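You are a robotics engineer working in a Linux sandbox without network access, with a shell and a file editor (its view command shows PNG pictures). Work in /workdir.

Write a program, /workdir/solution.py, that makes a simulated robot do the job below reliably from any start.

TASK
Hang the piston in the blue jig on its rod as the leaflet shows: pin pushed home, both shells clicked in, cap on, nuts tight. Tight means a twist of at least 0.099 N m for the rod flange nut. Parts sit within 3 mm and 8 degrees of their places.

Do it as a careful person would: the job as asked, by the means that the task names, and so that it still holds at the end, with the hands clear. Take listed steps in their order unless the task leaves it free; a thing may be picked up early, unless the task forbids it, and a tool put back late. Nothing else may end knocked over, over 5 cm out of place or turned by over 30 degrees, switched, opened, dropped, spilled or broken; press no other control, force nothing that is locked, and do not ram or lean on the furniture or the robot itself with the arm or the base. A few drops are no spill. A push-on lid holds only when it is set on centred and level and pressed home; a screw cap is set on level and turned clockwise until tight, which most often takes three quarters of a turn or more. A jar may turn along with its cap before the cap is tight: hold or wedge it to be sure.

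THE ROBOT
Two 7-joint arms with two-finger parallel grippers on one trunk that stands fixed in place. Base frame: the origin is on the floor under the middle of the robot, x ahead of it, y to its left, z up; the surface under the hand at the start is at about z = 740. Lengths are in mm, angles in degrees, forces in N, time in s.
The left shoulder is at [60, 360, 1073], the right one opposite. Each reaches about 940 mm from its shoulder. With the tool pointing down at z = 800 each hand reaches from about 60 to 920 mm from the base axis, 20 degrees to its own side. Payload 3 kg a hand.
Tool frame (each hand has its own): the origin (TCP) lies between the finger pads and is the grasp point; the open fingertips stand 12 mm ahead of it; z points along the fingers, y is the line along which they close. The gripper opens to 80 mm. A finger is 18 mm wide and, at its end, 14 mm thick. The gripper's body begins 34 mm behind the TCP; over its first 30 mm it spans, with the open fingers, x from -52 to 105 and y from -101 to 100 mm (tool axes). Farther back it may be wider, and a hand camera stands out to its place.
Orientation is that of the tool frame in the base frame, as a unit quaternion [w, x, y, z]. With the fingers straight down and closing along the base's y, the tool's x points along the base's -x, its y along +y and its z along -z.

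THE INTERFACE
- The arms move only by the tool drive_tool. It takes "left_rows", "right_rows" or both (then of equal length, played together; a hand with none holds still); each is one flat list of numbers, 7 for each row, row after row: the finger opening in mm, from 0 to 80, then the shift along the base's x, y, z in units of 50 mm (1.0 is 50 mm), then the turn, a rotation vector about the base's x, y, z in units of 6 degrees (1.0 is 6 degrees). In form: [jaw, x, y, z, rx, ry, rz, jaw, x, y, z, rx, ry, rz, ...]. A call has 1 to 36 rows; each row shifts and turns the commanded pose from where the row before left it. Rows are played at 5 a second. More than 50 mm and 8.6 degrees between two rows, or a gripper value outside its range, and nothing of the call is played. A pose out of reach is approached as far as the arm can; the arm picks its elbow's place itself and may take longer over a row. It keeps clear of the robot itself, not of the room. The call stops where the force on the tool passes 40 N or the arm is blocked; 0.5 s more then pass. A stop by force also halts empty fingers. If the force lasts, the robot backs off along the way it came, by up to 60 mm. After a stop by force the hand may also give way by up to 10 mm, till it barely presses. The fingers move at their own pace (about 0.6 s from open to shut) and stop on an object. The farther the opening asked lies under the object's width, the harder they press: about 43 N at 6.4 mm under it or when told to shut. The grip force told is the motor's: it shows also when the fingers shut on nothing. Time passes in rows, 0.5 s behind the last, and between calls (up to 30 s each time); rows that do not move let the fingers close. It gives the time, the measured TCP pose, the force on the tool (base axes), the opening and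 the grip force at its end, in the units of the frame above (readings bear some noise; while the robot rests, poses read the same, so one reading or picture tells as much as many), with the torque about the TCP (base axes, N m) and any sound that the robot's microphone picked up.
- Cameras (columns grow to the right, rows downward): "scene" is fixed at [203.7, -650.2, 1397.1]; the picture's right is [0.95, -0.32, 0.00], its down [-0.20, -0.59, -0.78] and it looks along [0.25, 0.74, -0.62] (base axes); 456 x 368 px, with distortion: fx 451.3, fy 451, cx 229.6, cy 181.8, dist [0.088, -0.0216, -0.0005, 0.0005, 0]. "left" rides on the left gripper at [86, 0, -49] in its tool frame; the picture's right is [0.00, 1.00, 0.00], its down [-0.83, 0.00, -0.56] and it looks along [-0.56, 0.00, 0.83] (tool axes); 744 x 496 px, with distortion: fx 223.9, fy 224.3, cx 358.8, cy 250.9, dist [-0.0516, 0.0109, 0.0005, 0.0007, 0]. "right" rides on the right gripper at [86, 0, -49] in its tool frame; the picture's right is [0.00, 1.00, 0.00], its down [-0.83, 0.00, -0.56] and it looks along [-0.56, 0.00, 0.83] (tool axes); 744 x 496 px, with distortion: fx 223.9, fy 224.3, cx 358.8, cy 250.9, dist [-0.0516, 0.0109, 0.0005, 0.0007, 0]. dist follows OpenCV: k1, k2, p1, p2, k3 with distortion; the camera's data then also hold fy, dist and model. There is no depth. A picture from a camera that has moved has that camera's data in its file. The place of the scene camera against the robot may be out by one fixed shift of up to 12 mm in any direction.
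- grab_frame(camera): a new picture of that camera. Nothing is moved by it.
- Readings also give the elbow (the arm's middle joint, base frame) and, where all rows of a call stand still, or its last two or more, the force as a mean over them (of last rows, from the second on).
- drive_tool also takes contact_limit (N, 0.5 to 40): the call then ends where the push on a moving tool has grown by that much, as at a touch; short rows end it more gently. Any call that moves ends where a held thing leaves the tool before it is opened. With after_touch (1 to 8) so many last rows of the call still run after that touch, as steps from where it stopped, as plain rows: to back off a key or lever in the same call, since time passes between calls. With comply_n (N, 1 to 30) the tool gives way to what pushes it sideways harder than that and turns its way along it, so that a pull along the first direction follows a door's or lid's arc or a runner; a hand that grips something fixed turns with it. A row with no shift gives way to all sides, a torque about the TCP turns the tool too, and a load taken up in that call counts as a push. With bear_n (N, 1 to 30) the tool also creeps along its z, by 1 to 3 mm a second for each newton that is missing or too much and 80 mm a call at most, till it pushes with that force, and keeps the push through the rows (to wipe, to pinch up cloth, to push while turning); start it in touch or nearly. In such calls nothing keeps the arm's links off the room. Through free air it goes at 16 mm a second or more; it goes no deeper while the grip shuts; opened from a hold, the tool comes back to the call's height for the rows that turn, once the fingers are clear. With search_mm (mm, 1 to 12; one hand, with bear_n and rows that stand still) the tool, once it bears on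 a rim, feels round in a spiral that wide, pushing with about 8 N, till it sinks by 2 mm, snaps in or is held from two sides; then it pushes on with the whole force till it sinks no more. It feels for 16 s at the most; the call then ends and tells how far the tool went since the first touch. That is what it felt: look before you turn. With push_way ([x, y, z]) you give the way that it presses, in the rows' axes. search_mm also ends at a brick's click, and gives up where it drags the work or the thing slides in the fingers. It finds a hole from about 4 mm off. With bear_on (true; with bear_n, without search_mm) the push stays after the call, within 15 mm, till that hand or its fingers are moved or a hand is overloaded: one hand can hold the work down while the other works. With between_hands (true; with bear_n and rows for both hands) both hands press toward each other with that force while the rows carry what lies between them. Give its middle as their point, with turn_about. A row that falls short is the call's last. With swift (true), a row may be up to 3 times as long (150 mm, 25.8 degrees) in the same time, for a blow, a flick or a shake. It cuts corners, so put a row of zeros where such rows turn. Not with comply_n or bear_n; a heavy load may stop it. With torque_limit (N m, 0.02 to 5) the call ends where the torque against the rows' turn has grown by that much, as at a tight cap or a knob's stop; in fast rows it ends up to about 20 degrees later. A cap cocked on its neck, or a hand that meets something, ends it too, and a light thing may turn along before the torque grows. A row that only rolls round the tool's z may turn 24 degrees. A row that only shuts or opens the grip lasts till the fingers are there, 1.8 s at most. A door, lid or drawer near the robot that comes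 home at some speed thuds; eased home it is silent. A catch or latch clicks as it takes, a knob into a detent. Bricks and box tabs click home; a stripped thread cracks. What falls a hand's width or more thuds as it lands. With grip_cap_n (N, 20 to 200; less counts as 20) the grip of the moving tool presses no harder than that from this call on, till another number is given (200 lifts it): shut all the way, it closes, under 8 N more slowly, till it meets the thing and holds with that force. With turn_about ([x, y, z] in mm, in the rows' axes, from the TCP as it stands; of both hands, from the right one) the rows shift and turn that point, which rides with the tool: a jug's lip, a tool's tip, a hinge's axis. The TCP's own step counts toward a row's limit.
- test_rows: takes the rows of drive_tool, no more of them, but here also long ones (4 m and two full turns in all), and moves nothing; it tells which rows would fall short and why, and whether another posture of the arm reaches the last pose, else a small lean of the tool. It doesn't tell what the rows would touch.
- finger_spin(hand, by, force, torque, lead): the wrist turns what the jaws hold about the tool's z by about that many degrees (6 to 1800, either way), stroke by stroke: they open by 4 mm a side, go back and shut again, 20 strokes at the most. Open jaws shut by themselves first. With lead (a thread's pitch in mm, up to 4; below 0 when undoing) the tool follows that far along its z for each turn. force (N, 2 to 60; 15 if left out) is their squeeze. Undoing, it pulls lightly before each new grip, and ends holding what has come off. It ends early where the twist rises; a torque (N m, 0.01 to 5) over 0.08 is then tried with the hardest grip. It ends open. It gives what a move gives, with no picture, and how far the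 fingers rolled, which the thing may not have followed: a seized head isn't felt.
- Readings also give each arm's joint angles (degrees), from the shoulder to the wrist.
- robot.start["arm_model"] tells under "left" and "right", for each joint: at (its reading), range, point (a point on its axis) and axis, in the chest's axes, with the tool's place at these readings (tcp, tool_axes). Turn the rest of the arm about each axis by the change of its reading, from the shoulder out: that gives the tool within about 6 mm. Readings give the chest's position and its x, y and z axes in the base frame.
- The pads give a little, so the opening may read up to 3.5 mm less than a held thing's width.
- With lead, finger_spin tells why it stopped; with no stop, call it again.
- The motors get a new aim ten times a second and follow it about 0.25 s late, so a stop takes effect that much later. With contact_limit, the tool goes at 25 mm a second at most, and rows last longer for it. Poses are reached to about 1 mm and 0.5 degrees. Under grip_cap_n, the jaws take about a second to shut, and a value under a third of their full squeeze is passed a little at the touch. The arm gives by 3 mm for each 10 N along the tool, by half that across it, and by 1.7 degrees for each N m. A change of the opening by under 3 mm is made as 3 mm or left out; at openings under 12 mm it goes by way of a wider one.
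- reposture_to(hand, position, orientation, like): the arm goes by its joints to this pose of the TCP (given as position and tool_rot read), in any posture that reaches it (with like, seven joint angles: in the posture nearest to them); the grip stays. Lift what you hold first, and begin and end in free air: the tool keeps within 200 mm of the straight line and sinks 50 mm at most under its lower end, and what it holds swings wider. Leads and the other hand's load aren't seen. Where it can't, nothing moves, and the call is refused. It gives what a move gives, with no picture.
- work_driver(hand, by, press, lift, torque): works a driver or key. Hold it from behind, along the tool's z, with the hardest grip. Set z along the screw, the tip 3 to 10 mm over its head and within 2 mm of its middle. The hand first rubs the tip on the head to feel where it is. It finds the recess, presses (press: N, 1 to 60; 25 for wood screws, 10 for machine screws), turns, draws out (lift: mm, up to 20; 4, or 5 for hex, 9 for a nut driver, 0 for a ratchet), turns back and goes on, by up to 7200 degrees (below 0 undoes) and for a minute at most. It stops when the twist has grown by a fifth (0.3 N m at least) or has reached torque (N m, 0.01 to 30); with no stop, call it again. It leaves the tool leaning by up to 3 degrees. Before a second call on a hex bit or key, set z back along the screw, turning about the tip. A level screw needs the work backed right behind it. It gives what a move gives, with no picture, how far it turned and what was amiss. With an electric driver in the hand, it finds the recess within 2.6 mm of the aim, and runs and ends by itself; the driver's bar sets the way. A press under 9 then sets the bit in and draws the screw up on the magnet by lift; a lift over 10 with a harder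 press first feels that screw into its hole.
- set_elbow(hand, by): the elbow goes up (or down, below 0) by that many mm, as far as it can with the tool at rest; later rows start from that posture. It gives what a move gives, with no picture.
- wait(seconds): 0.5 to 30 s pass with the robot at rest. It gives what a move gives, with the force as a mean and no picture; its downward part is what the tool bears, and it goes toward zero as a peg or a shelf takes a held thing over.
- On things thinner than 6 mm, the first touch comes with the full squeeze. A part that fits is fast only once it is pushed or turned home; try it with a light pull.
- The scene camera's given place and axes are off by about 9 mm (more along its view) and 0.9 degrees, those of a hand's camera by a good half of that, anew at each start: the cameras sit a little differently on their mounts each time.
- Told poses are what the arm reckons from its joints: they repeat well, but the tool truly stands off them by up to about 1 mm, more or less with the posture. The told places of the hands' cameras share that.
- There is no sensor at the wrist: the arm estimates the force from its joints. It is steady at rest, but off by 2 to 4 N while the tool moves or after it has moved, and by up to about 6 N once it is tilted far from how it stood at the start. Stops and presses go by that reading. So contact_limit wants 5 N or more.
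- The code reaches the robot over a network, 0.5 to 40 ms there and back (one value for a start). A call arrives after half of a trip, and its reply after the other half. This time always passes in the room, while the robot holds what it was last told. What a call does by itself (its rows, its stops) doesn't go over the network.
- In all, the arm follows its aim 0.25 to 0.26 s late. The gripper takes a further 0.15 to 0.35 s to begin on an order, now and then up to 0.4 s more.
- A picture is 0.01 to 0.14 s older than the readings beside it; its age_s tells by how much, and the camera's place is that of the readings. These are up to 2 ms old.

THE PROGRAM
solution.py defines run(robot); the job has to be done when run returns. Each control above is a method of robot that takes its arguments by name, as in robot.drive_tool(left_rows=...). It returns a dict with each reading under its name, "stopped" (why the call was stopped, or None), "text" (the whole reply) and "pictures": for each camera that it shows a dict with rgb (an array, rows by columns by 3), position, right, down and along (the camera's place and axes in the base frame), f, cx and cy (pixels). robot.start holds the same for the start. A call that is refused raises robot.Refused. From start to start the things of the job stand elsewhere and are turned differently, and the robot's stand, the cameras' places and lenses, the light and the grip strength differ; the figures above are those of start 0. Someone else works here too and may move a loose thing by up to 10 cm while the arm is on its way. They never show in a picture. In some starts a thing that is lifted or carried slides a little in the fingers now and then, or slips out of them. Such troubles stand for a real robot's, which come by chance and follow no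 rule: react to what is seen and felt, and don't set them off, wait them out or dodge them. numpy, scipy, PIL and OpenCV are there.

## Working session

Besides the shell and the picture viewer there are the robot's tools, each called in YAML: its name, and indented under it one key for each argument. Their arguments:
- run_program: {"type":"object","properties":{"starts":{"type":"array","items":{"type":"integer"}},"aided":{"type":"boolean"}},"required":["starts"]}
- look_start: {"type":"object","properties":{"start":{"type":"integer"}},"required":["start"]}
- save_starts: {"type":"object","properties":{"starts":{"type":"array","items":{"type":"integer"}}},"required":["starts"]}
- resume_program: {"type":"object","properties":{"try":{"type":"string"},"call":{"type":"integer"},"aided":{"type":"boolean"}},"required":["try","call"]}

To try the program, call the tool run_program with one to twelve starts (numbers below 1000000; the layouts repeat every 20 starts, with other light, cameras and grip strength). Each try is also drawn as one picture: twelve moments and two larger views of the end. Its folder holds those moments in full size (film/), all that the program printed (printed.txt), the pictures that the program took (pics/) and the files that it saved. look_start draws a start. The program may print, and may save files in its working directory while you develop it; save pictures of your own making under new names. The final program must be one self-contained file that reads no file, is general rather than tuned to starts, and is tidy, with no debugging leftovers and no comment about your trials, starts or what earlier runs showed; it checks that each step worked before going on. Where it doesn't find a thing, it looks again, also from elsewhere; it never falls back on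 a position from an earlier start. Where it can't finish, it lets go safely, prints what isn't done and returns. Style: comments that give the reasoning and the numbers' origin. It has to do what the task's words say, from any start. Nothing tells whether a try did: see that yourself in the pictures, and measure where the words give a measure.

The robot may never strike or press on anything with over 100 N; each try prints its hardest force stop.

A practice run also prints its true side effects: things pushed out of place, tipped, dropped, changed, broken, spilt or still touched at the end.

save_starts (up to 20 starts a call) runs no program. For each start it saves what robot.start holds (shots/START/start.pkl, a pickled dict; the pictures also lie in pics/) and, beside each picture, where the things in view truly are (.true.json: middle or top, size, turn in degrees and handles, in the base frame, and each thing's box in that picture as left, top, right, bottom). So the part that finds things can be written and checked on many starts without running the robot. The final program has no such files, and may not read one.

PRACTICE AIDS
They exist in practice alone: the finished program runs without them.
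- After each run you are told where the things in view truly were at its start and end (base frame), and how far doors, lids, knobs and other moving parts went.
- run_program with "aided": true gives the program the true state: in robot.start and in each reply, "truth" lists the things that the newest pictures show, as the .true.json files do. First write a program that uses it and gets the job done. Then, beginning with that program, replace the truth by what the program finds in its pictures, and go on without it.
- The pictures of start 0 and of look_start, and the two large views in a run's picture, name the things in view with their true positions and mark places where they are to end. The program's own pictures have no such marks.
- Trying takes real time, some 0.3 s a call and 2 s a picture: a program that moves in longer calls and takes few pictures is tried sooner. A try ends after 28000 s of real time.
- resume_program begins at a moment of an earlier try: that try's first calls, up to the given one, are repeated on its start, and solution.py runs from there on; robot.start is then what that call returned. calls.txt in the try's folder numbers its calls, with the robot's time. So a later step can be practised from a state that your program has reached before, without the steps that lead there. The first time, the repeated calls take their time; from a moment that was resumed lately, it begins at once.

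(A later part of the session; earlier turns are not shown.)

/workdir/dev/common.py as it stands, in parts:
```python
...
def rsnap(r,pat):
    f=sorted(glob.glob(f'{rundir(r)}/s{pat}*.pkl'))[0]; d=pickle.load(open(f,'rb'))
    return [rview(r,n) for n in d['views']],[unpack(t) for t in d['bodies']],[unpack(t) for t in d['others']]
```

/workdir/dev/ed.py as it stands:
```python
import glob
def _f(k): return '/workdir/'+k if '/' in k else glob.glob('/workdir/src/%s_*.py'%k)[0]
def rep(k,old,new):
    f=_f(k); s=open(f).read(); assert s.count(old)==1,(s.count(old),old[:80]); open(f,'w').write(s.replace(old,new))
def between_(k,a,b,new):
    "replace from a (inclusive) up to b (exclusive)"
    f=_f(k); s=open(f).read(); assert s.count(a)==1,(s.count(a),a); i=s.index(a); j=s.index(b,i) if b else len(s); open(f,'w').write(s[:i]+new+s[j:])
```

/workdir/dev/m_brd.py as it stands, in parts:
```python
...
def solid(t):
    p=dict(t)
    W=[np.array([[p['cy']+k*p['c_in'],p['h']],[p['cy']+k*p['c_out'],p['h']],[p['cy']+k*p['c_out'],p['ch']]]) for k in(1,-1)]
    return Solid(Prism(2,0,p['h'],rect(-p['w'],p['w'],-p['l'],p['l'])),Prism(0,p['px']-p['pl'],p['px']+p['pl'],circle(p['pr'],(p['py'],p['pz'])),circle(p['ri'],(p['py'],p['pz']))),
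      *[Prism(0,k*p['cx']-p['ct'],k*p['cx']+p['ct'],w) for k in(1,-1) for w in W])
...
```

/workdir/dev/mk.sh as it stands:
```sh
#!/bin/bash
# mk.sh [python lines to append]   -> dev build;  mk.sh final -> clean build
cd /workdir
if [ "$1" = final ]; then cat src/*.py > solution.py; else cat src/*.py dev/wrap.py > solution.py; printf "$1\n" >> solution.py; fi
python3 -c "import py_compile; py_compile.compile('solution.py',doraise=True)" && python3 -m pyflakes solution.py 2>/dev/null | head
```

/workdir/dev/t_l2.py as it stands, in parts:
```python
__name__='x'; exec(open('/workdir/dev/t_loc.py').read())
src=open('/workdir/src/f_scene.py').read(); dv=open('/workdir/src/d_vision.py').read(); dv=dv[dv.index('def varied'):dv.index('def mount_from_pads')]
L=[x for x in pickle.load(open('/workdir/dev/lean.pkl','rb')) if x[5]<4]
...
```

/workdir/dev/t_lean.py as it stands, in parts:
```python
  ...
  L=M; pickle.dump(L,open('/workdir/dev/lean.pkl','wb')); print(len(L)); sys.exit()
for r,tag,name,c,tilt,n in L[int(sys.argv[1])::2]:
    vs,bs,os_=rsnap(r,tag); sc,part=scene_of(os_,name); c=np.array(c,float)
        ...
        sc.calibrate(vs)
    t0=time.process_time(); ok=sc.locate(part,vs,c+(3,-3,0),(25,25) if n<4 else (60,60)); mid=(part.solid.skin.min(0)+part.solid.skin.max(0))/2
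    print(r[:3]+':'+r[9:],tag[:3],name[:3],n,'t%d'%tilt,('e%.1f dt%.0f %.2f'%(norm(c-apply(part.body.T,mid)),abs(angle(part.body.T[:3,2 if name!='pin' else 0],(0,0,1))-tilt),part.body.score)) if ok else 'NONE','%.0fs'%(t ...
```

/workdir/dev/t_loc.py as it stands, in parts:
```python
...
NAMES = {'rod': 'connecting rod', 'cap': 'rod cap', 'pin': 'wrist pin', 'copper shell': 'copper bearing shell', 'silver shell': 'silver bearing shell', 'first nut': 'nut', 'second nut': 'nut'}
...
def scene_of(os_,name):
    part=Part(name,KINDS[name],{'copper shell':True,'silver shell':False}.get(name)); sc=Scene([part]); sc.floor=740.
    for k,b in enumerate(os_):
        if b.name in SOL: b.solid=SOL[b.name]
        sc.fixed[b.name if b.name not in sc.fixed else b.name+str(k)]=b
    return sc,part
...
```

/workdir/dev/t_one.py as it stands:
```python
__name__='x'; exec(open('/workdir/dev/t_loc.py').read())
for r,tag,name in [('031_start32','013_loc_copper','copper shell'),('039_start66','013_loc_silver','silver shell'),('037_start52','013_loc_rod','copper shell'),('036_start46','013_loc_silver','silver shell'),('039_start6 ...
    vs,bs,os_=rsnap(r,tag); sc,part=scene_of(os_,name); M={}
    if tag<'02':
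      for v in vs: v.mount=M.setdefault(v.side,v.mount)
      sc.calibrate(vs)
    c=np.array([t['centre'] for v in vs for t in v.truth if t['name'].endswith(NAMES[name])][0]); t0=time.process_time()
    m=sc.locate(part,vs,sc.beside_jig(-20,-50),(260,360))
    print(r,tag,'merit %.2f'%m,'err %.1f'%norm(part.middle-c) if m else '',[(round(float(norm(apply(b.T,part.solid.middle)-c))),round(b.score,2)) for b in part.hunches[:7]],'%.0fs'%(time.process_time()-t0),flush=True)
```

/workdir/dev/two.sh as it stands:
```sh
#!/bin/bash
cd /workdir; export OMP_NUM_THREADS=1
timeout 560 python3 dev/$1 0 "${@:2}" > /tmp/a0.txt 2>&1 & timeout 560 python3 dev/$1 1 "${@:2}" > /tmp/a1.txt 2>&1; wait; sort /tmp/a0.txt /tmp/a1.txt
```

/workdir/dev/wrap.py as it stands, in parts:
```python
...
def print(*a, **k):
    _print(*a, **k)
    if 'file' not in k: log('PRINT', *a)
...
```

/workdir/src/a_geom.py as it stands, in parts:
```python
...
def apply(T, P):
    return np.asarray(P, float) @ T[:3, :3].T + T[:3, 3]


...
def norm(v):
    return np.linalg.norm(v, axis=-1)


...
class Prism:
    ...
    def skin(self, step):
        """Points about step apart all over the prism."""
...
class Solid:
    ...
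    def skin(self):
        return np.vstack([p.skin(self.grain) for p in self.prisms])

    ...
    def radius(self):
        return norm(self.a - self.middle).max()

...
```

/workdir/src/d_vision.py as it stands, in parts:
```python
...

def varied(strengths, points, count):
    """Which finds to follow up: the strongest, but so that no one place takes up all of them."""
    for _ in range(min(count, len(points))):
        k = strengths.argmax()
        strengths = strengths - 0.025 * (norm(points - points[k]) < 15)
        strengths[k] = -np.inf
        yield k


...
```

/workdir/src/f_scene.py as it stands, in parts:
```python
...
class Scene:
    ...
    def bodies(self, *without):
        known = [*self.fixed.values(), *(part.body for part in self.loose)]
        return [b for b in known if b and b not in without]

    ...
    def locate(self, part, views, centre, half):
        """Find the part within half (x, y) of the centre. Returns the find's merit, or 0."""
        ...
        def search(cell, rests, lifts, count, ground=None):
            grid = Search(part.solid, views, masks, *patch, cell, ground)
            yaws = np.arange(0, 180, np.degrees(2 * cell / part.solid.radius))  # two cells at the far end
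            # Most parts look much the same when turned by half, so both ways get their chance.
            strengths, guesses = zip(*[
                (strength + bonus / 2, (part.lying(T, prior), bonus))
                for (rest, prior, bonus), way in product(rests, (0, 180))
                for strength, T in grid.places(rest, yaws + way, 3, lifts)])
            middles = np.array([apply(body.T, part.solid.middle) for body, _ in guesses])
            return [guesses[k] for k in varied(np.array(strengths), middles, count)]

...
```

```bash
cd /workdir; cat > /tmp/e.py <<'EOF'
exec(open('/workdir/dev/ed.py').read())
between_('d','def varied(strengths, points, count):','def mount_from_pads','''def varied(strengths, points, count, handicap):
    """Which finds to follow up: the strongest, with a handicap for each one taken close by."""
    for _ in range(min(count, len(points))):
        k = strengths.argmax()
        strengths = strengths - handicap * (norm(points - points[k]) < 15)
        strengths[k] = -np.inf
        yield k


''')
rep('f','''            return [guesses[k] for k in varied(np.array(strengths), middles, count)]''','''            # In a wide patch one false place must not take up all the tries.
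            handicap = 0.025 * (max(half) > 100)
            return [guesses[k] for k in varied(np.array(strengths), middles, count, handicap)]''')
EOF
python3 /tmp/e.py && dev/mk.sh "TRIES=8" && dev/two.sh t_lean.py
```

```text
027:26 013 sil 10 t101 e0.9 dt0 0.42 18s
028:26 013 sil 10 t101 e1.1 dt0 0.41 17s
028:26 038 sil 2 t23 e1.1 dt3 0.54 9s
028:26 041 sil 3 t23 e1.8 dt1 0.55 10s
031:32 013 cop 10 t124 e0.3 dt1 0.65 9s
031:32 039 cop 10 t123 e0.3 dt1 0.64 12s
031:32 041 cop 2 t123 e1.3 dt0 0.72 5s
033:26 013 sil 10 t101 e1.0 dt1 0.40 23s
036:46 013 sil 10 t101 e2.0 dt2 0.44 17s
036:46 035 sil 2 t100 e2.0 dt3 0.58 10s
038:52 013 cop 10 t124 e0.9 dt1 0.65 9s
038:52 034 cop 2 t124 e0.4 dt1 0.76 8s
039:66 013 sil 10 t101 e1.4 dt3 0.45 16s
039:66 039 sil 3 t100 e0.3 dt1 0.48 10s
039:66 041 sil 2 t100 e0.6 dt1 0.50 11s
039:66 044 sil 3 t100 e1.9 dt3 0.44 13s
039:66 046 sil 2 t100 e1.6 dt2 0.54 6s
039:66 048 sil 2 t100 e3.3 dt1 0.55 9s
039:66 070 sil 10 t100 e1.4 dt2 0.45 16s
```

```bash
cd /workdir; dev/two.sh t_one.py; sed -e 's/(25,25) if n<4 else (60,60)/(130,130)/' -e 's/for r,tag,name,c,tilt,n in L\[/for r,tag,name,c,tilt,n in [x for x in L if x[5]<4][/' dev/t_lean.py > dev/t_lean2.py; dev/two.sh t_lean2.py
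```

```text
031_start32 013_loc_copper merit 0.57 err 0.3 [(1, 0.65), (137, 0.34), (137, 0.33), (120, 0.33), (230, 0.29), (135, 0.27), (136, 0.27)] 31s
033_start26 013_loc_silver merit 0.37 err 1.0 [(3, 0.45), (2, 0.44), (2, 0.42), (2, 0.41), (2, 0.4), (2, 0.4), (102, 0.39)] 38s
036_start46 013_loc_silver merit 0.38 err 2.0 [(3, 0.46), (2, 0.46), (3, 0.44), (2, 0.44), (2, 0.43), (2, 0.43), (101, 0.36)] 39s
037_start52 013_loc_rod merit 0.57 err 1.2 [(1, 0.65), (225, 0.22), (118, 0.22), (122, 0.22)] 31s
039_start66 013_loc_silver merit 0.38 err 1.5 [(2, 0.46), (2, 0.45), (2, 0.45), (5, 0.41), (101, 0.39), (202, 0.35), (110, 0.35)] 46s
039_start66 070_loc_silver merit 0.37 err 1.3 [(2, 0.45), (2, 0.44), (2, 0.43), (4, 0.4), (106, 0.35), (102, 0.39), (101, 0.39)] 48s
028:26 038 sil 2 t23 e1.1 dt3 0.54 13s
028:26 041 sil 3 t23 e1.8 dt1 0.55 16s
031:32 041 cop 2 t123 e8.3 dt33 0.47 14s
036:46 035 sil 2 t100 e2.0 dt3 0.58 10s
038:52 034 cop 2 t124 e7.6 dt34 0.56 10s
039:66 039 sil 3 t100 e5.1 dt41 0.38 10s
039:66 041 sil 2 t100 e0.6 dt1 0.50 12s
039:66 044 sil 3 t100 e14.7 dt10 0.36 11s
039:66 046 sil 2 t100 e6.7 dt35 0.48 10s
039:66 048 sil 2 t100 e103.8 dt86 0.46 10s
```

```bash
cd /workdir; python3 - <<'EOF'
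exec(open('/workdir/dev/ed.py').read())
rep('f','handicap = 0.025 * (max(half) > 100)','handicap = 0.025 * (max(half) > 200)')
EOF
dev/mk.sh "TRIES=8"; dev/two.sh t_lean2.py
```

```text
028:26 038 sil 2 t23 e1.1 dt3 0.54 9s
028:26 041 sil 3 t23 e1.8 dt1 0.55 14s
031:32 041 cop 2 t123 e1.2 dt0 0.71 9s
036:46 035 sil 2 t100 e2.0 dt3 0.58 9s
038:52 034 cop 2 t124 e0.7 dt2 0.75 9s
039:66 039 sil 3 t100 e0.3 dt1 0.48 12s
039:66 041 sil 2 t100 e0.6 dt1 0.50 14s
039:66 044 sil 3 t100 e1.9 dt3 0.44 12s
039:66 046 sil 2 t100 e1.6 dt2 0.54 10s
039:66 048 sil 2 t100 e103.8 dt13 0.41 10s
```

```bash
cd /workdir; python3 - <<'EOF'
exec(open('/workdir/dev/ed.py').read())
rep('f','# In a wide patch one false place must not take up all the tries.','# When the whole work place is searched, one false place must not take up all tries.')
EOF
dev/mk.sh "TRIES=8"; dev/two.sh t_reg.py "03[89]_start[56][0-57]" | cut -c1-200 | tail -30; grep -n "locate" dev/mock.py
```

```text
038:52 034_loc_copper_shell tilt 124 e0.4 old 0.4 up [-0.82  0.01 -0.57] sc 0.76 LEAN
038:54 078_loc_second_nut tilt 0 e2.7 old 0.5 up [-0.08  0.28  0.96] sc 0.61 LEAN
038:60 063_loc_pin tilt 90 e4.9 old 4.9 up [-0. -0.  1.] sc 0.53 
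039:57 041_loc_silver_shell tilt 90 e2.6 old 2.5 up [-1.  0. -0.] sc 0.50 
039:65 035_loc_pin tilt 90 e5.6 old 5.7 up [0. 0. 1.] sc 0.51 
039:67 014_loc_rod tilt 90 e3.0 old 3.1 up [-1.  0.  0.] sc 0.63 LEAN
n 96 unsure 4 cpu/n 2.2
n 99 unsure 8 cpu/n 3.0
124:def locate(sc,part,views,centre,half):
128:Scene.locate=locate
```

```bash
cd /workdir; sed -n 118,130p dev/mock.py; grep -n "078\b\|078_" runs/038_start54/log.txt | head; grep -n "PRINT\|PICK\|===\|locate" runs/038_start54/log.txt | sed -n '/second nut/,$p' | tail -20 | cut -c1-220; cat dev/t_reg.py
```

```text
    for k in range(200):
        rest=part.kind.rests[rng.integers(len(part.kind.rests))]
        T=shift(*(np.r_[at[:2]+rng.normal(0,8+k,2),740]))@rz(rng.uniform(0,360))@rest.T
        P=apply(T,part.solid.skin); r=sc.room()
        inside=any(p.contains(apply(inv(b.T),P)[:,:2]).any() for b in sc.fixed.values() for p in b.solid.prisms if p.floor)
        if not inside and r.tree.query(P)[0].min()>4: return part.lying(T,rest.prior)
def locate(sc,part,views,centre,half):
    if part.body is None and S.get('drag') is not None: T=S.pop('drag'); part.body=part.lying(pose(part.last-apply(T,part.solid.middle))@T,FLAT)
    if part.body is None: part.body=dropped(sc,part,part.last); log('lies',part.name,part.middle.round(),part.body.T[2,:3].round(1))
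    return True
Scene.locate=locate
LAY=json.load(open('/workdir/dev/layouts.json'))
def look_over(j):
836:  locate silver shell half (25, 25): NONE TRUE-est [-103.4, -297.8, 0.0] tilt 11 yaw -69.0 (cpu 2s)
837:  locate silver shell half (130, 130): NONE TRUE-est [-103.4, -297.8, 0.0] tilt 11 yaw -69.0 (cpu 5s)
838:PRINT Setback: the silver shell is no longer where it was seen
839:=== fit_silver
856: locate silver shell half (150, 150): NONE TRUE-est [-103.4, -297.8, 1.0] tilt 11 yaw -69.0 (cpu 6s)
891: locate silver shell half (260, 360): NONE TRUE-est [129.2, 15.0, 11.0] tilt 11 yaw -69.0 (cpu 26s)
912: locate silver shell half (60, 60): NONE TRUE-est [68.6, -94.9, -6.6] tilt 11 yaw -69.0 (cpu 4s)
935: locate silver shell half (60, 60): NONE TRUE-est [152.6, 21.8, -6.0] tilt 11 yaw -69.0 (cpu 5s)
950: locate silver shell half (60, 60): NONE TRUE-est [154.8, 78.5, -2.5] tilt 11 yaw -69.0 (cpu 4s)
951:PRINT Setback: the silver shell was not found
952:=== fit_silver
972: locate silver shell half (150, 150): [752.5, 222.4, 749.0] up [-1.0, 0.0, -0.0] score 0.34  TRUE-est [-143.5, -257.4, 2.0] tilt 11 yaw -69.0 (cpu 7s)
988:  locate silver shell half (25, 25): [751.2, 220.8, 749.0] up [-1.0, 0.0, -0.0] score 0.31  TRUE-est [-142.2, -255.8, 2.0] tilt 11 yaw -69.0 
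990:PRINT Setback: there is no room to take the silver shell
991:=== fit_silver
1009:  locate silver shell half (25, 25): [751.7, 221.1, 749.0] up [-1.0, 0.0, -0.0] score 0.30  TRUE-est [-142.7, -256.1, 2.0] tilt 11 yaw -69.0 
1011:PRINT Setback: there is no room to take the silver shell
1012:=== stand_back
1017:PRINT Not done: click the silver shell into the cap; put the cap on; tighten the first nut; turn the piston square again; tighten the second nut; turn the piston square again
1018:PRINT calls 849 views 180 time 1427 cpu 545
# t_reg.py part RUNGLOB: locate (no earlier pose) on near snapshots of parts that lie flat; print the odd ones
__name__='x'; exec(open('/workdir/dev/t_loc.py').read())
n=0; T=0; lo=0
for f in sorted(glob.glob(f'/workdir/runs/{sys.argv[2]}/s*_loc_*.pkl'))[int(sys.argv[1])::2]:
    d=pickle.load(open(f,'rb'))
    if len(d['views'])>3 or not d['bodies']: continue
    r=f.split('/')[-2]; tag=f.split('/')[-1][1:-4]; name=tag[8:].replace('_',' ')
    vs,bs,os_=rsnap(r,tag); sc,part=scene_of(os_,name)
    tr=[t for t in vs[-1].truth if t['name'].endswith(NAMES[name])]
    if not tr: continue
    mid=(part.solid.skin.min(0)+part.solid.skin.max(0))/2; ref=apply(bs[0].T,mid)
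    t=min(tr,key=lambda t:norm(np.array(t['centre'])-ref)); c=np.array(t['centre'])
    if norm(c-ref)>10 or c[2]>800: continue
    t0=time.process_time(); m=sc.locate(part,vs,c+(3,-3,0),(25,25)); T+=time.process_time()-t0; n+=1; lo+=m<SURE
    e=norm(c-apply(part.body.T,mid)) if m else 99
    if e>2.5 or part.body.prior[2]==5: print(r[:3]+':'+r[9:],tag,'tilt',t['tilt'],'e%.1f old %.1f'%(e,norm(c-ref)),('up %s sc %.2f %s'%(part.body.T[2,:3].round(2),part.body.score,'LEAN'*bool(part.body.prior[2]==5))) if m else 'NONE',flush=True)
print('n',n,'unsure',lo,'cpu/n %.1f'%(T/n))
```

```bash
cd /workdir; cat > /tmp/t.py <<'EOF'
__name__='x'; exec(open('/workdir/dev/t_loc.py').read())
r,tag,name='038_start54','078_loc_second_nut','second nut'
vs,bs,os_=rsnap(r,tag); sc,part=scene_of(os_,name)
tr=[t for t in vs[-1].truth if t['name'].endswith(NAMES[name])]
mid=(part.solid.skin.min(0)+part.solid.skin.max(0))/2; ref=apply(bs[0].T,mid)
t=min(tr,key=lambda t:norm(np.array(t['centre'])-ref)); c=np.array(t['centre']); print(c,len(vs),[ (b.solid.radius.round(),b.T[:3,3].round()) for b in sc.bodies() if norm(b.T[:2,3]-c[:2])<90])
m=sc.locate(part,vs,c+(3,-3,0),(25,25)); print(m)
for b in part.hunches[:8]: print((apply(b.T,mid)-c).round(1),b.T[2,:3].round(2),round(b.score,2),b.prior[2])
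part.body=bs[0]; part.body.score=0.5; m=sc.locate(part,vs,c+(3,-3,0),(25,25)); print(m,part.body.T[2,:3].round(2))
EOF
python3 /tmp/t.py; cat src/e_kinds.py
```

```text
# ---------------------------------------------------------------------------------------------
# How the parts can lie and be held
# ---------------------------------------------------------------------------------------------

TIGHTEST = 0.8          # least clearance of the hand: the arm is only good to about that
STAND_OFF = 45.0        # the hand comes in and goes out along its z over this distance
LET_GO = 8.0            # the jaws open by this much to let go
MOVE = 10.0             # the cost of picking a part up once; a strained posture costs 2 to 4
TIP_EDGE = shift(8.75, 0, -12.2)    # the TCP, from the tips' edge away from the camera
DOWN = ry(180)          # the tool pointing down, its camera toward the robot

# How far a fit may move a part that lies flat, one that may roll, and one that leans on something.
FLAT, ROLLING = (4, 4, 0.3, 0.05, 0.05, 10), (4, 4, 0.3, 3, 0.05, 10)
# A fit can catch on the wrong edge; it is then freed by one of these steps along the bench.
NUDGES = [(3, 0, 0, 0, 0, 0), (0, 3, 0, 0, 0, 0), (0, 0, 0, 0, 0, 6), (0, 0, 0, 0, 0, 15)]
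TUMBLES = np.diag([3, 3, 3, 14, 14, 14])
LEANING, SEATED = (5, 5, 5, 15, 15, 15), (2, 2, 3, 3, 3, 5)
# The same for a part between the pads, as it was gripped and after it has slid.
HELD, SLID = (2, 0.3, 0.7, 0.3, 1.5, 0.3), (2, 0.3, 2, 0.3, 5, 0.3)

# A grip: the tool's pose in the part's frame. Only a final one can bring the part to its place.
Grip = namedtuple("Grip", "T width cost final")
# A way of lying, with the poses from which the part falls into it: (turn off it, height, cost).
Rest = namedtuple("Rest", "T prior drops", defaults=(FLAT, ()))


def grips(point, axis, leans, depth, width, cost=0.0, final=False, aside=0.0):
    """Grips that close along one axis of the part, with the camera on either side.

    The point lies `depth` ahead of the TCP. At a lean of 180 the tool comes from the part's +z
    (from its -y when it closes along z).
    """
    across = {"x": rz(90), "y": np.eye(4), "z": rx(90)}[axis]
    return [Grip(shift(*point) @ across @ ry(lean) @ shift(aside, 0, -depth) @ rz(side),
                 width, cost, final) for lean in leans for side in (0, 180)]


class Kind:
    """A sort of part.

    Its twins are the turns that leave it as it was. The jaws come at it `slack` wider than it
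    is. It is searched for in grids of `cell` mm.
    """

    def __init__(self, solid, twins, all_grips, rests, slack, cell=1.5):
        self.solid, self.twins, self.cell = solid, np.array(twins), cell
        # Leave out the grips in which the part itself would reach the gripper's body.
        itself = Room(-np.inf, [Body(solid, np.eye(4))])
        usable = [g for g in all_grips if itself.for_hand(g.T[None], 200, 200)[0] > 0]
        self.grips = np.array([twin @ g.T for g in usable for twin in twins])
        self.width, self.cost, self.final = (np.repeat(x, len(twins))
                                             for x in list(zip(*usable))[1:])
        self.slack = np.maximum(slack, 22 - self.width)     # a shell's thin wall is curved
        self.rests = [rest._replace(
            T=solid.grounded(rest.T),
            drops=[(shift(0, 0, height) @ solid.grounded(off @ rest.T), height, cost)
                   for off, height, cost in [(np.eye(4), 0, 0), *rest.drops]]) for rest in rests]
        # Which grips take the part out of each way of lying, and at what cost they leave it there.
        self.takes = np.array([self.off_bench(rest.T, self.slack) for rest in self.rests])
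        self.leaves = np.array([
            np.min([self.any_twin(np.where(self.off_bench(T, LET_GO), cost, np.inf))
                    for T, _, cost in rest.drops], 0) for rest in self.rests])

    def off_bench(self, T, slack):
        return hand_height(T @ self.grips, self.width + slack) >= TIGHTEST

    def off_level(self, T):
        """How far its far end is tilted out of the nearest way of lying."""
        ups = np.array([rest.T[2, :3] for rest in self.rests]) @ self.twins[:, :3, :3]
        return norm(ups - T[2, :3]).min() * self.solid.radius

    def any_twin(self, costs):
        """Once the part is held, a grip is as good as the best of its twins."""
        return np.repeat(costs.reshape(-1, len(self.twins)).min(1), len(self.twins))

    def route(self, finals, home=None):
        """What is still to pay from each way of lying, and from each grip by putting it down.

        The route ends with one of the grips that have a cost in `finals`, or lying as `home`.
        """
        to_go = np.where(np.arange(len(self.rests)) == home, 0, np.inf)
        for _ in range(len(self.rests) + 1):
            after = (self.leaves + to_go[:, None]).min(0)
            by_grip = MOVE + self.cost + np.minimum(after, finals)
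            to_go = np.minimum(to_go, np.where(self.takes, by_grip, np.inf).min(1))
        return to_go, after

    @cached_property
    def tilts(self):
        """Poses for the ways it may lean on something low, about 16 degrees apart."""
        ups = []
        for up in np.vstack([hemisphere(80), -hemisphere(80)]):
            if not ups or (self.twins[:, :3, :3] @ up @ np.transpose(ups)).max() < 0.98:
                ups.append(up)
        turns = [turn(unit(np.cross(up, (0, 0, 1))) * angle(up, (0, 0, 1))) for up in ups]
        poses = [self.solid.grounded(pose(R=R)) for R in turns]
        return [T for T in poses if apply(T, self.solid.middle)[2] < 45]


HALF_TURN = [np.eye(4), rz(180)]

# The rod is held across its shank. With the camera on the small end's side, a lean of 122 keeps
# the camera over the bench when the rod stands; on the other side, 108 keeps it off the studs.
ROD_KIND = Kind(ROD, HALF_TURN, [
    *grips((0, 0, 57), "y", [122], 6, 22.8, 0.5, final=True),
    *grips((0, 0, 62), "y", [108], 5, 23.3, final=True),
    *grips((0, 0, 62), "y", [55, 90], 7, 23.3),
    *grips((0, 0, 0), "y", [55, 90, 125], 7, 27, 3),
], [Rest(ry(90))], slack=18, cell=2.5)

# The pin is held by its last 9 mm, so that most of it can enter the piston.
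PIN_KIND = Kind(PIN, [flip @ rx(a) for flip in HALF_TURN for a in range(0, 360, 15)], [
    *grips((-30, 0, 8), "y", [153], 0, 18, final=True),
    *grips((-29, 0, 8), "y", [160], 0, 18, 0.5, final=True),
    *grips((-20, 0, 0), "y", [90, 135], 8, 18),
    *grips((0, 0, 0), "y", [180], 9.7, 18),
], [Rest(np.eye(4)), Rest(ry(90))], slack=24)

# A shell can only be fitted while held by the edges of one end, and these are only free when it
# lies on its back. From its edge it is tipped over, held across its ends; the camera's stalk
# keeps that turn 16 degrees short, and it falls the rest. It settles rolled by 11 degrees.
SHELL_OVERLAP = 5.5     # the fingertips reach this far down the end by which it is fitted
SHELL_KIND = Kind(SHELL, HALF_TURN, [
    *grips((0, 21.4, -0.8), "x", [180], 12.2 - SHELL_OVERLAP, 18, final=True),
    *grips((0, 21.4, -0.8), "x", [169, 191], 12.2 - SHELL_OVERLAP, 18, 0.5, final=True),
    *grips((-13, 0, -1), "y", [138], 0, 45),
    *grips((-10, 0, -3), "y", [90], 0, 45),
    *grips((-12, 0, -2), "y", [55, 70, 115], 0, 45, 0.5),
    *grips((0, 0, -3), "y", [180], 7, 45),
    *grips((0, 0, -21.4), "x", [0, 45], 6, 18, 0.5),
    *[g._replace(T=rx(a) @ g.T) for a in range(-60, 61, 30)
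      for g in grips((-3, 0, -21.4), "z", [60, 90, 120], 7, 2, 1.0)],
], [Rest(ry(90)),
    Rest(rx(11), ROLLING, [(ry(16) @ rx(-11), 0, 0.5), (rx(94), 0, 3)]),
    Rest(rx(180))], slack=13)

# The cap is held at one lug, the pads a little toward the side they come from. It is turned over
# in two quarter turns, standing on its end in between.
CAP_KIND = Kind(CAP, HALF_TURN, [
    *[g for lean in range(0, 360, 12)
      for g in grips((0, 30, 14 - 3 * np.cos(np.radians(lean))), "x", [lean], 4, 22,
                     final=abs(lean - 180) <= 48)],
    *grips((0, 33.5, 14), "z", range(0, 360, 15), 8, CAP_HEIGHT, 0.5),
], [Rest(rx(180)), Rest(rx(90)), Rest(np.eye(4)), Rest(ry(90))], slack=14, cell=2.0)
BORE_UP = 0

# A nut that lies on its side or on its head is tipped by 62 degrees, past its balance at about
# 50. It is so small that it has to be held in a corner of the pads for that.
NUT_KIND = Kind(NUT, [rz(a) for a in range(0, 360, 60)], [
    *grips((0, 0, 6), "y", [180], 9.2, 13, final=True),
    *[g for lean, off in product((160, 145), (-4, -10.5))
      for g in grips((off, 0, 1.8), "y", [lean], 12.2, 13, 1, aside=-9)],
    *grips((0, 0, 6), "y", [0], 9.2, 15),
    *grips((0, 0, 6), "x", [90], 9.2, 15),
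    *[g for aside in (-5.5, 5.5) for g in grips((0, 0, 6), "x", [40, 130], 8.9, 15, aside=aside)],
], [*[Rest(T, FLAT, [(rx(a), 3, 1) for a in (-28, 28)]) for T in (np.eye(4), rx(90))],
    Rest(rx(180))], slack=16)Traceback (most recent call last):
  File "/tmp/t.py", line 6, in <module>
    t=min(tr,key=lambda t:norm(np.array(t['centre'])-ref)); c=np.array(t['centre']); print(c,len(vs),[ (b.solid.radius.round(),b.T[:3,3].round()) for b in sc.bodies() if norm(b.T[:2,3]-c[:2])<90])
                                                                                                        ^^^^^^^^^^^^^^
    val = self.func(instance)
  File "/workdir/src/a_geom.py", line 231, in radius
    return norm(self.a - self.middle).max()
                         ^^^^^^^^^^^
    val = self.func(instance)
  File "/workdir/src/a_geom.py", line 227, in middle
    return (self.a.min(0) + self.a.max(0)) / 2
            ~~~~~~~~~~^^^
    return umr_minimum(a, axis, None, out, keepdims, initial, where)
ValueError: zero-size array to reduction operation minimum which has no identity
```

```bash
cd /workdir; sed -i 's/(b.solid.radius.round(),b.T\[:3,3\].round())/b.T[:3,3].round()/' /tmp/t.py; python3 /tmp/t.py
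```

```text
[500. -73. 746.] 2 [array([500.,   0., 740.]), array([500.,   0., 783.]), array([498.,   2., 740.]), array([ 568., -124.,  740.])]
0.5167883619741187
[-1.7  1.2  0.8] [-0.08  0.29  0.95] 0.6 5.0
[-1.7  1.2  0.6] [-0.3   0.06  0.95] 0.6 5.0
[-0.5  0.4 -0. ] [0. 0. 1.] 0.51 0.3
[-0.5  0.4 -0. ] [0. 0. 1.] 0.51 0.3
[ 0.7 -0.5  5.6] [ 0.31 -0.19  0.93] 0.5 5.0
[ 0.7 -0.6  5.2] [ 0.3  -0.23  0.93] 0.48 5.0
[ 0.8 -0.2  4.9] [-0.31 -0.32 -0.9 ] 0.46 5.0
[ 1.  -1.   6.5] [ 0.11 -0.48 -0.87] 0.46 5.0
0.632667540214061 [-0. -0.  1.]
```

```bash
cd /workdir; cat dev/m2.sh; W=150 timeout 570 dev/m2.sh "[0,1,6]" "[10,11,12]" 3 0.1 2>&1 | tail -20 | cut -c1-250
```

```text
#!/bin/bash
# m2.sh LISTA LISTB [seed] [slip]
cd /workdir; export OMP_NUM_THREADS=1
python3 dev/mock.py "$1" ${3:-1} ${4:-0} > /tmp/m0.txt 2>&1 &
python3 dev/mock.py "$2" ${3:-1} ${4:-0} > /tmp/m1.txt 2>&1; wait
cat /tmp/m0.txt /tmp/m1.txt | sed 's/Setback: //g; s/there is //g; s/| 1x Not done.*/FAILED/' | cut -c1-${W:-200}
0 calls 342 29s rr pr pr cr cr sl sl cl cl fl sl worst 1.6 | 
1 calls 328 24s rl* pr cl cl sr sr cr cr fr sr* worst 1.0 | 
6 calls 401 30s rl* pr cr* cr sl sl sl cl cl cl cl fl sl worst 1.3 | 
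10 calls 372 30s rl rl pl cl cl cl sr sl cl cl fl sr worst 1.2 | 
11 calls 394 44s (early) (early) cr* rr rr pr pr cr cr cr sr sr cr cr fr sr worst 1.3 | 
12 calls 387 31s rl pr cr cr sr* sr sr cr cl fr sr worst 1.3 | 
```

```bash
cd /workdir; rm -rf dev/src_bak7; cp -r src dev/src_bak7; dev/mk.sh "TRIES=8"; python3 -c "import ast;ast.parse(open('solution.py').read())"; df -h /workdir | tail -1; du -sh runs
```

```text
/dev/vda        252G  6.9G   75G   9% /
5.4G	runs
```

run_program:
  starts: [66,86,72,68,69,70,71,73]
  aided: true

```text
start 66: the program ran to its end; ended at 45 s after 39 calls; force stops 0; side effects: none; picture: runs/040_start66/film.png
truly, at the start (base frame, mm): short connecting rod middle [567.0, 246.0, 751.0], turned -160.0 degrees; short wrist pin middle [618.0, -73.0, 757.0], turned -71.0 degrees; rod cap middle [474.0, 336.0, 754.0], turned 99.0 degrees; copper bearing shell middle [433.0, -2.0, 749.0], turned 155.0 degrees; silver bearing shell middle [597.0, -155.0, 755.0], turned -143.0 degrees; rod flange nut middle [514.0, 70.0, 746.0], turned 9.0 degrees; rod flange nut middle [392.0, -137.0, 746.0], turned 13.0 degrees; shell board middle [631.0, -111.0, 751.0], turned -161.0 degrees; new piston middle [600.0, 100.0, 779.0], turned -180.0 degrees; scrap tray middle [630.0, -330.0, 755.0], turned -90.0 degrees; leaflet middle [848.0, 166.0, 873.0], turned -80.0 degrees
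truly, at the end (base frame, mm): short connecting rod middle [567.0, 246.0, 751.0], turned -160.0 degrees; short wrist pin middle [618.0, -73.0, 757.0], turned -71.0 degrees; rod cap middle [474.0, 336.0, 754.0], turned 99.0 degrees; copper bearing shell middle [433.0, -2.0, 749.0], turned 155.0 degrees; silver bearing shell middle [597.0, -155.0, 755.0], turned -143.0 degrees; rod flange nut middle [514.0, 70.0, 746.0], turned 9.0 degrees; rod flange nut middle [392.0, -137.0, 746.0], turned 13.0 degrees; shell board middle [631.0, -111.0, 751.0], turned -161.0 degrees; new piston middle [600.0, 100.0, 779.0], turned -180.0 degrees; leaflet middle [848.0, 166.0, 873.0], turned -80.0 degrees; scrap tray middle [630.0, -330.0, 755.0], turned -90.0 degrees
line 2495, in g
    try: r = f(*a, **k)
             ~^^^^^^^^^
  File "solution.py", line 2265, in look_over
    scene.take_stock(views)
    ~~~~~~~~~~~~~~~~^^^^^^^
  File "solution.py", line 1259, in take_stock
    self.locate(part, views, self.beside_jig(-20, -50), (260, 360))
    ~~~~~~~~~~~^^^^^^^^^^^^^^^^^^^^^^^^^^^^^^^^^^^^^^^^^^^^^^^^^^^^
  File "solution.py", line 2495, in g
    try: r = f(*a, **k)
             ~^^^^^^^^^
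  File "solution.py", line 1333, in locate
    judge([(refit(body, views, screens, TUMBLES, masks, 4), -0.08) for body in best[:3]
            ~~~~~^^^^^^^^^^^^^^^^^^^^^^^^^^^^^^^^^^^^^^^^^
TypeError: refit() takes from 3 to 5 positional arguments but 6 were given

calls 39 views 13 time 45 cpu 102

start 86: the program ran to its end; ended at 46 s after 39 calls; force stops 0; side effects: none; picture: runs/040_start86/film.png
truly, at the start (base frame, mm): short connecting rod middle [567.0, 246.0, 751.0], turned -160.0 degrees; short wrist pin middle [618.0, -73.0, 757.0], turned -71.0 degrees; rod cap middle [474.0, 336.0, 754.0], turned 99.0 degrees; copper bearing shell middle [433.0, -2.0, 749.0], turned 155.0 degrees; silver bearing shell middle [597.0, -155.0, 755.0], turned -143.0 degrees; rod flange nut middle [514.0, 70.0, 746.0], turned 9.0 degrees; rod flange nut middle [392.0, -137.0, 746.0], turned 13.0 degrees; shell board middle [631.0, -111.0, 751.0], turned -161.0 degrees; scrap tray middle [630.0, -330.0, 755.0], turned -90.0 degrees; new piston middle [600.0, 100.0, 779.0], turned -180.0 degrees; wear plate middle [450.0, -445.0, 743.0], turned -90.0 degrees; leaflet middle [848.0, 166.0, 873.0], turned -80.0 degrees
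truly, at the end (base frame, mm): short connecting rod middle [567.0, 246.0, 751.0], turned -160.0 degrees; short wrist pin middle [618.0, -73.0, 757.0], turned -71.0 degrees; rod cap middle [474.0, 336.0, 754.0], turned 99.0 degrees; copper bearing shell middle [433.0, -2.0, 749.0], turned 155.0 degrees; silver bearing shell middle [597.0, -155.0, 755.0], turned -143.0 degrees; rod flange nut middle [514.0, 70.0, 746.0], turned 9.0 degrees; rod flange nut middle [392.0, -137.0, 746.0], turned 13.0 degrees; shell board middle [631.0, -111.0, 751.0], turned -161.0 degrees; new piston middle [600.0, 100.0, 779.0], turned -180.0 degrees; leaflet middle [848.0, 166.0, 873.0], turned -80.0 degrees; scrap tray middle [630.0, -330.0, 755.0], turned -90.0 degrees
line 2495, in g
    try: r = f(*a, **k)
             ~^^^^^^^^^
  File "solution.py", line 2265, in look_over
    scene.take_stock(views)
    ~~~~~~~~~~~~~~~~^^^^^^^
  File "solution.py", line 1259, in take_stock
    self.locate(part, views, self.beside_jig(-20, -50), (260, 360))
    ~~~~~~~~~~~^^^^^^^^^^^^^^^^^^^^^^^^^^^^^^^^^^^^^^^^^^^^^^^^^^^^
  File "solution.py", line 2495, in g
    try: r = f(*a, **k)
             ~^^^^^^^^^
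  File "solution.py", line 1333, in locate
    judge([(refit(body, views, screens, TUMBLES, masks, 4), -0.08) for body in best[:3]
            ~~~~~^^^^^^^^^^^^^^^^^^^^^^^^^^^^^^^^^^^^^^^^^
TypeError: refit() takes from 3 to 5 positional arguments but 6 were given

calls 39 views 13 time 46 cpu 103

start 72: the program ran to its end; ended at 44 s after 39 calls; force stops 0; side effects: none; picture: runs/040_start72/film.png
truly, at the start (base frame, mm): short connecting rod middle [465.0, 39.0, 751.0], turned -172.0 degrees; short wrist pin middle [532.0, -267.0, 757.0], turned -91.0 degrees; rod cap middle [534.0, 141.0, 754.0], turned -3.0 degrees; copper bearing shell middle [488.0, -373.0, 754.0], turned -148.0 degrees; silver bearing shell middle [613.0, -177.0, 749.0], turned 99.0 degrees; rod flange nut middle [739.0, -375.0, 746.0], turned 9.0 degrees; rod flange nut middle [422.0, -90.0, 746.0], turned -164.0 degrees; shell board middle [531.0, -307.0, 751.0], turned 179.0 degrees; new piston middle [600.0, -100.0, 779.0], turned -180.0 degrees; leaflet middle [825.0, -46.0, 873.0], turned -97.0 degrees; scrap tray middle [630.0, -530.0, 755.0], turned -90.0 degrees
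truly, at the end (base frame, mm): short connecting rod middle [465.0, 39.0, 751.0], turned -172.0 degrees; short wrist pin middle [532.0, -267.0, 757.0], turned -91.0 degrees; rod cap middle [534.0, 141.0, 754.0], turned -3.0 degrees; copper bearing shell middle [488.0, -373.0, 754.0], turned -148.0 degrees; silver bearing shell middle [613.0, -177.0, 749.0], turned 99.0 degrees; rod flange nut middle [739.0, -375.0, 746.0], turned 9.0 degrees; rod flange nut middle [422.0, -90.0, 746.0], turned -164.0 degrees; new piston middle [600.0, -100.0, 779.0], turned -180.0 degrees; shell board middle [531.0, -307.0, 751.0], turned 179.0 degrees; leaflet middle [825.0, -46.0, 873.0], turned -97.0 degrees; scrap tray middle [630.0, -530.0, 755.0], turned -90.0 degrees
line 2495, in g
    try: r = f(*a, **k)
             ~^^^^^^^^^
  File "solution.py", line 2265, in look_over
    scene.take_stock(views)
    ~~~~~~~~~~~~~~~~^^^^^^^
  File "solution.py", line 1259, in take_stock
    self.locate(part, views, self.beside_jig(-20, -50), (260, 360))
    ~~~~~~~~~~~^^^^^^^^^^^^^^^^^^^^^^^^^^^^^^^^^^^^^^^^^^^^^^^^^^^^
  File "solution.py", line 2495, in g
    try: r = f(*a, **k)
             ~^^^^^^^^^
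  File "solution.py", line 1333, in locate
    judge([(refit(body, views, screens, TUMBLES, masks, 4), -0.08) for body in best[:3]
            ~~~~~^^^^^^^^^^^^^^^^^^^^^^^^^^^^^^^^^^^^^^^^^
TypeError: refit() takes from 3 to 5 positional arguments but 6 were given

calls 39 views 13 time 44 cpu 65

start 68: the program ran to its end; ended at 42 s after 38 calls; force stops 0; side effects: none; picture: runs/040_start68/film.png
truly, at the start (base frame, mm): short connecting rod middle [618.0, 209.0, 751.0], turned -164.0 degrees; short wrist pin middle [693.0, -170.0, 757.0], turned -94.0 degrees; rod cap middle [553.0, 25.0, 754.0], turned 88.0 degrees; copper bearing shell middle [542.0, -203.0, 749.0], turned 170.0 degrees; silver bearing shell middle [527.0, -39.0, 749.0], turned 115.0 degrees; rod flange nut middle [739.0, 40.0, 746.0], turned 95.0 degrees; rod flange nut middle [499.0, -189.0, 746.0], turned 178.0 degrees; shell board middle [690.0, -210.0, 751.0], turned 176.0 degrees; new piston middle [650.0, 0.0, 779.0], turned -180.0 degrees; scrap tray middle [680.0, -430.0, 755.0], turned -90.0 degrees; leaflet middle [953.0, -72.0, 873.0], turned -97.0 degrees
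truly, at the end (base frame, mm): short connecting rod middle [618.0, 209.0, 751.0], turned -164.0 degrees; short wrist pin middle [693.0, -170.0, 757.0], turned -94.0 degrees; rod cap middle [553.0, 25.0, 754.0], turned 88.0 degrees; copper bearing shell middle [542.0, -203.0, 749.0], turned 170.0 degrees; silver bearing shell middle [527.0, -39.0, 749.0], turned 115.0 degrees; rod flange nut middle [739.0, 40.0, 746.0], turned 95.0 degrees; rod flange nut middle [499.0, -189.0, 746.0], turned 178.0 degrees; shell board middle [690.0, -210.0, 751.0], turned 176.0 degrees; new piston middle [650.0, 0.0, 779.0], turned -180.0 degrees; leaflet middle [953.0, -72.0, 873.0], turned -97.0 degrees; scrap tray middle [680.0, -430.0, 755.0], turned -90.0 degrees
line 2495, in g
    try: r = f(*a, **k)
             ~^^^^^^^^^
  File "solution.py", line 2265, in look_over
    scene.take_stock(views)
    ~~~~~~~~~~~~~~~~^^^^^^^
  File "solution.py", line 1259, in take_stock
    self.locate(part, views, self.beside_jig(-20, -50), (260, 360))
    ~~~~~~~~~~~^^^^^^^^^^^^^^^^^^^^^^^^^^^^^^^^^^^^^^^^^^^^^^^^^^^^
  File "solution.py", line 2495, in g
    try: r = f(*a, **k)
             ~^^^^^^^^^
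  File "solution.py", line 1333, in locate
    judge([(refit(body, views, screens, TUMBLES, masks, 4), -0.08) for body in best[:3]
            ~~~~~^^^^^^^^^^^^^^^^^^^^^^^^^^^^^^^^^^^^^^^^^
TypeError: refit() takes from 3 to 5 positional arguments but 6 were given

calls 38 views 13 time 42 cpu 70

start 69: the program ran to its end; ended at 44 s after 38 calls; force stops 0; side effects: none; picture: runs/040_start69/film.png
truly, at the start (base frame, mm): short connecting rod middle [598.0, 123.0, 751.0], turned 166.0 degrees; short wrist pin middle [617.0, -122.0, 757.0], turned -93.0 degrees; rod cap middle [501.0, -24.0, 754.0], turned 2.0 degrees; copper bearing shell middle [697.0, -161.0, 749.0], turned 159.0 degrees; silver bearing shell middle [446.0, -138.0, 749.0], turned 51.0 degrees; rod flange nut middle [455.0, -1.0, 746.0], turned -5.0 degrees; rod flange nut middle [381.0, -27.0, 746.0], turned -49.0 degrees; shell board middle [615.0, -162.0, 751.0], turned 177.0 degrees; new piston middle [600.0, 0.0, 779.0], turned -180.0 degrees; scrap tray middle [630.0, -430.0, 755.0], turned -90.0 degrees; wear plate middle [450.0, -545.0, 743.0], turned -90.0 degrees
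truly, at the end (base frame, mm): short connecting rod middle [598.0, 123.0, 751.0], turned 166.0 degrees; short wrist pin middle [617.0, -122.0, 757.0], turned -93.0 degrees; rod cap middle [501.0, -24.0, 754.0], turned 2.0 degrees; copper bearing shell middle [697.0, -161.0, 749.0], turned 159.0 degrees; silver bearing shell middle [446.0, -138.0, 749.0], turned 51.0 degrees; rod flange nut middle [455.0, -1.0, 746.0], turned -5.0 degrees; rod flange nut middle [381.0, -27.0, 746.0], turned -49.0 degrees; shell board middle [615.0, -162.0, 751.0], turned 177.0 degrees; new piston middle [600.0, 0.0, 779.0], turned -180.0 degrees; leaflet middle [901.0, 26.0, 873.0], turned -97.0 degrees; scrap tray middle [630.0, -430.0, 755.0], turned -90.0 degrees
line 2495, in g
    try: r = f(*a, **k)
             ~^^^^^^^^^
  File "solution.py", line 2265, in look_over
    scene.take_stock(views)
    ~~~~~~~~~~~~~~~~^^^^^^^
  File "solution.py", line 1259, in take_stock
    self.locate(part, views, self.beside_jig(-20, -50), (260, 360))
    ~~~~~~~~~~~^^^^^^^^^^^^^^^^^^^^^^^^^^^^^^^^^^^^^^^^^^^^^^^^^^^^
  File "solution.py", line 2495, in g
    try: r = f(*a, **k)
             ~^^^^^^^^^
  File "solution.py", line 1333, in locate
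    judge([(refit(body, views, screens, TUMBLES, masks, 4), -0.08) for body in best[:3]
            ~~~~~^^^^^^^^^^^^^^^^^^^^^^^^^^^^^^^^^^^^^^^^^
TypeError: refit() takes from 3 to 5 positional arguments but 6 were given

calls 38 views 13 time 44 cpu 49

start 70: the program ran to its end; ended at 43 s after 39 calls; force stops 0; side effects: none; picture: runs/040_start70/film.png
truly, at the start (base frame, mm): short connecting rod middle [726.0, 175.0, 751.0], turned -159.0 degrees; short wrist pin middle [656.0, -70.0, 757.0], turned -79.0 degrees; rod cap middle [521.0, 277.0, 754.0], turned 1.0 degrees; copper bearing shell middle [551.0, 8.0, 749.0], turned 130.0 degrees; silver bearing shell middle [779.0, -77.0, 749.0], turned 17.0 degrees; rod flange nut middle [566.0, 179.0, 746.0], turned 134.0 degrees; rod flange nut middle [673.0, -263.0, 746.0], turned -161.0 degrees; shell board middle [663.0, -110.0, 751.0], turned -169.0 degrees; new piston middle [700.0, 50.0, 779.0], turned -180.0 degrees; scrap tray middle [730.0, -380.0, 755.0], turned -90.0 degrees
truly, at the end (base frame, mm): short connecting rod middle [726.0, 175.0, 751.0], turned -159.0 degrees; short wrist pin middle [656.0, -70.0, 757.0], turned -79.0 degrees; rod cap middle [521.0, 277.0, 754.0], turned 1.0 degrees; copper bearing shell middle [551.0, 8.0, 749.0], turned 130.0 degrees; silver bearing shell middle [779.0, -77.0, 749.0], turned 17.0 degrees; rod flange nut middle [566.0, 179.0, 746.0], turned 134.0 degrees; rod flange nut middle [673.0, -263.0, 746.0], turned -161.0 degrees; new piston middle [700.0, 50.0, 779.0], turned -180.0 degrees; shell board middle [663.0, -110.0, 751.0], turned -169.0 degrees; leaflet middle [974.0, -55.0, 873.0], turned -103.0 degrees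; scrap tray middle [730.0, -380.0, 755.0], turned -90.0 degrees
line 2495, in g
    try: r = f(*a, **k)
             ~^^^^^^^^^
  File "solution.py", line 2265, in look_over
    scene.take_stock(views)
    ~~~~~~~~~~~~~~~~^^^^^^^
  File "solution.py", line 1259, in take_stock
    self.locate(part, views, self.beside_jig(-20, -50), (260, 360))
    ~~~~~~~~~~~^^^^^^^^^^^^^^^^^^^^^^^^^^^^^^^^^^^^^^^^^^^^^^^^^^^^
  File "solution.py", line 2495, in g
    try: r = f(*a, **k)
             ~^^^^^^^^^
  File "solution.py", line 1333, in locate
    judge([(refit(body, views, screens, TUMBLES, masks, 4), -0.08) for body in best[:3]
            ~~~~~^^^^^^^^^^^^^^^^^^^^^^^^^^^^^^^^^^^^^^^^^
TypeError: refit() takes from 3 to 5 positional arguments but 6 were given

calls 39 views 13 time 43 cpu 65

start 71: the program ran to its end; ended at 43 s after 38 calls; force stops 0; side effects: none; picture: runs/040_start71/film.png
truly, at the start (base frame, mm): short connecting rod middle [517.0, 167.0, 751.0], turned -164.0 degrees; short wrist pin middle [602.0, -152.0, 757.0], turned -95.0 degrees; rod cap middle [541.0, -53.0, 754.0], turned -170.0 degrees; copper bearing shell middle [818.0, -7.0, 749.0], turned -165.0 degrees; silver bearing shell middle [696.0, -149.0, 749.0], turned -61.0 degrees; rod flange nut middle [470.0, -279.0, 746.0], turned -104.0 degrees; rod flange nut middle [494.0, 54.0, 746.0], turned 77.0 degrees; new piston middle [650.0, 0.0, 779.0], turned -180.0 degrees; shell board middle [598.0, -192.0, 751.0], turned 175.0 degrees; scrap tray middle [680.0, -430.0, 755.0], turned -90.0 degrees
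truly, at the end (base frame, mm): short connecting rod middle [517.0, 167.0, 751.0], turned -164.0 degrees; short wrist pin middle [602.0, -152.0, 757.0], turned -95.0 degrees; rod cap middle [541.0, -53.0, 754.0], turned -170.0 degrees; copper bearing shell middle [818.0, -7.0, 749.0], turned -165.0 degrees; silver bearing shell middle [696.0, -149.0, 749.0], turned -61.0 degrees; rod flange nut middle [470.0, -279.0, 746.0], turned -104.0 degrees; rod flange nut middle [494.0, 54.0, 746.0], turned 77.0 degrees; new piston middle [650.0, 0.0, 779.0], turned -180.0 degrees; shell board middle [598.0, -192.0, 751.0], turned 175.0 degrees; leaflet middle [970.0, 19.0, 873.0], turned -91.0 degrees; scrap tray middle [680.0, -430.0, 755.0], turned -90.0 degrees
line 2495, in g
    try: r = f(*a, **k)
             ~^^^^^^^^^
  File "solution.py", line 2265, in look_over
    scene.take_stock(views)
    ~~~~~~~~~~~~~~~~^^^^^^^
  File "solution.py", line 1259, in take_stock
    self.locate(part, views, self.beside_jig(-20, -50), (260, 360))
    ~~~~~~~~~~~^^^^^^^^^^^^^^^^^^^^^^^^^^^^^^^^^^^^^^^^^^^^^^^^^^^^
  File "solution.py", line 2495, in g
    try: r = f(*a, **k)
             ~^^^^^^^^^
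  File "solution.py", line 1333, in locate
    judge([(refit(body, views, screens, TUMBLES, masks, 4), -0.08) for body in best[:3]
            ~~~~~^^^^^^^^^^^^^^^^^^^^^^^^^^^^^^^^^^^^^^^^^
TypeError: refit() takes from 3 to 5 positional arguments but 6 were given

calls 38 views 13 time 44 cpu 67

start 73: the program ran to its end; ended at 44 s after 39 calls; force stops 0; side effects: none; picture: runs/040_start73/film.png
truly, at the start (base frame, mm): short connecting rod middle [501.0, 130.0, 751.0], turned 180.0 degrees; short wrist pin middle [567.0, -119.0, 757.0], turned -83.0 degrees; rod cap middle [666.0, 239.0, 754.0], turned 19.0 degrees; copper bearing shell middle [667.0, -201.0, 749.0], turned -72.0 degrees; silver bearing shell middle [665.0, -270.0, 749.0], turned 148.0 degrees; rod flange nut middle [691.0, -89.0, 746.0], turned -165.0 degrees; rod flange nut middle [446.0, -26.0, 746.0], turned -39.0 degrees; shell board middle [572.0, -159.0, 751.0], turned -173.0 degrees; new piston middle [600.0, 0.0, 779.0], turned -180.0 degrees; scrap tray middle [630.0, -430.0, 755.0], turned -90.0 degrees; leaflet middle [871.0, -28.0, 873.0], turned -79.0 degrees
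truly, at the end (base frame, mm): short connecting rod middle [501.0, 130.0, 751.0], turned 180.0 degrees; short wrist pin middle [567.0, -119.0, 757.0], turned -83.0 degrees; rod cap middle [666.0, 239.0, 754.0], turned 19.0 degrees; copper bearing shell middle [667.0, -201.0, 749.0], turned -72.0 degrees; silver bearing shell middle [665.0, -270.0, 749.0], turned 148.0 degrees; rod flange nut middle [691.0, -89.0, 746.0], turned -165.0 degrees; rod flange nut middle [446.0, -26.0, 746.0], turned -39.0 degrees; shell board middle [572.0, -159.0, 751.0], turned -173.0 degrees; new piston middle [600.0, 0.0, 779.0], turned -180.0 degrees; leaflet middle [871.0, -28.0, 873.0], turned -79.0 degrees; scrap tray middle [630.0, -430.0, 755.0], turned -90.0 degrees
line 2495, in g
    try: r = f(*a, **k)
             ~^^^^^^^^^
  File "solution.py", line 2265, in look_over
    scene.take_stock(views)
    ~~~~~~~~~~~~~~~~^^^^^^^
  File "solution.py", line 1259, in take_stock
    self.locate(part, views, self.beside_jig(-20, -50), (260, 360))
    ~~~~~~~~~~~^^^^^^^^^^^^^^^^^^^^^^^^^^^^^^^^^^^^^^^^^^^^^^^^^^^^
  File "solution.py", line 2495, in g
    try: r = f(*a, **k)
             ~^^^^^^^^^
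  File "solution.py", line 1333, in locate
    judge([(refit(body, views, screens, TUMBLES, masks, 4), -0.08) for body in best[:3]
            ~~~~~^^^^^^^^^^^^^^^^^^^^^^^^^^^^^^^^^^^^^^^^^
TypeError: refit() takes from 3 to 5 positional arguments but 6 were given

calls 39 views 13 time 44 cpu 66
```

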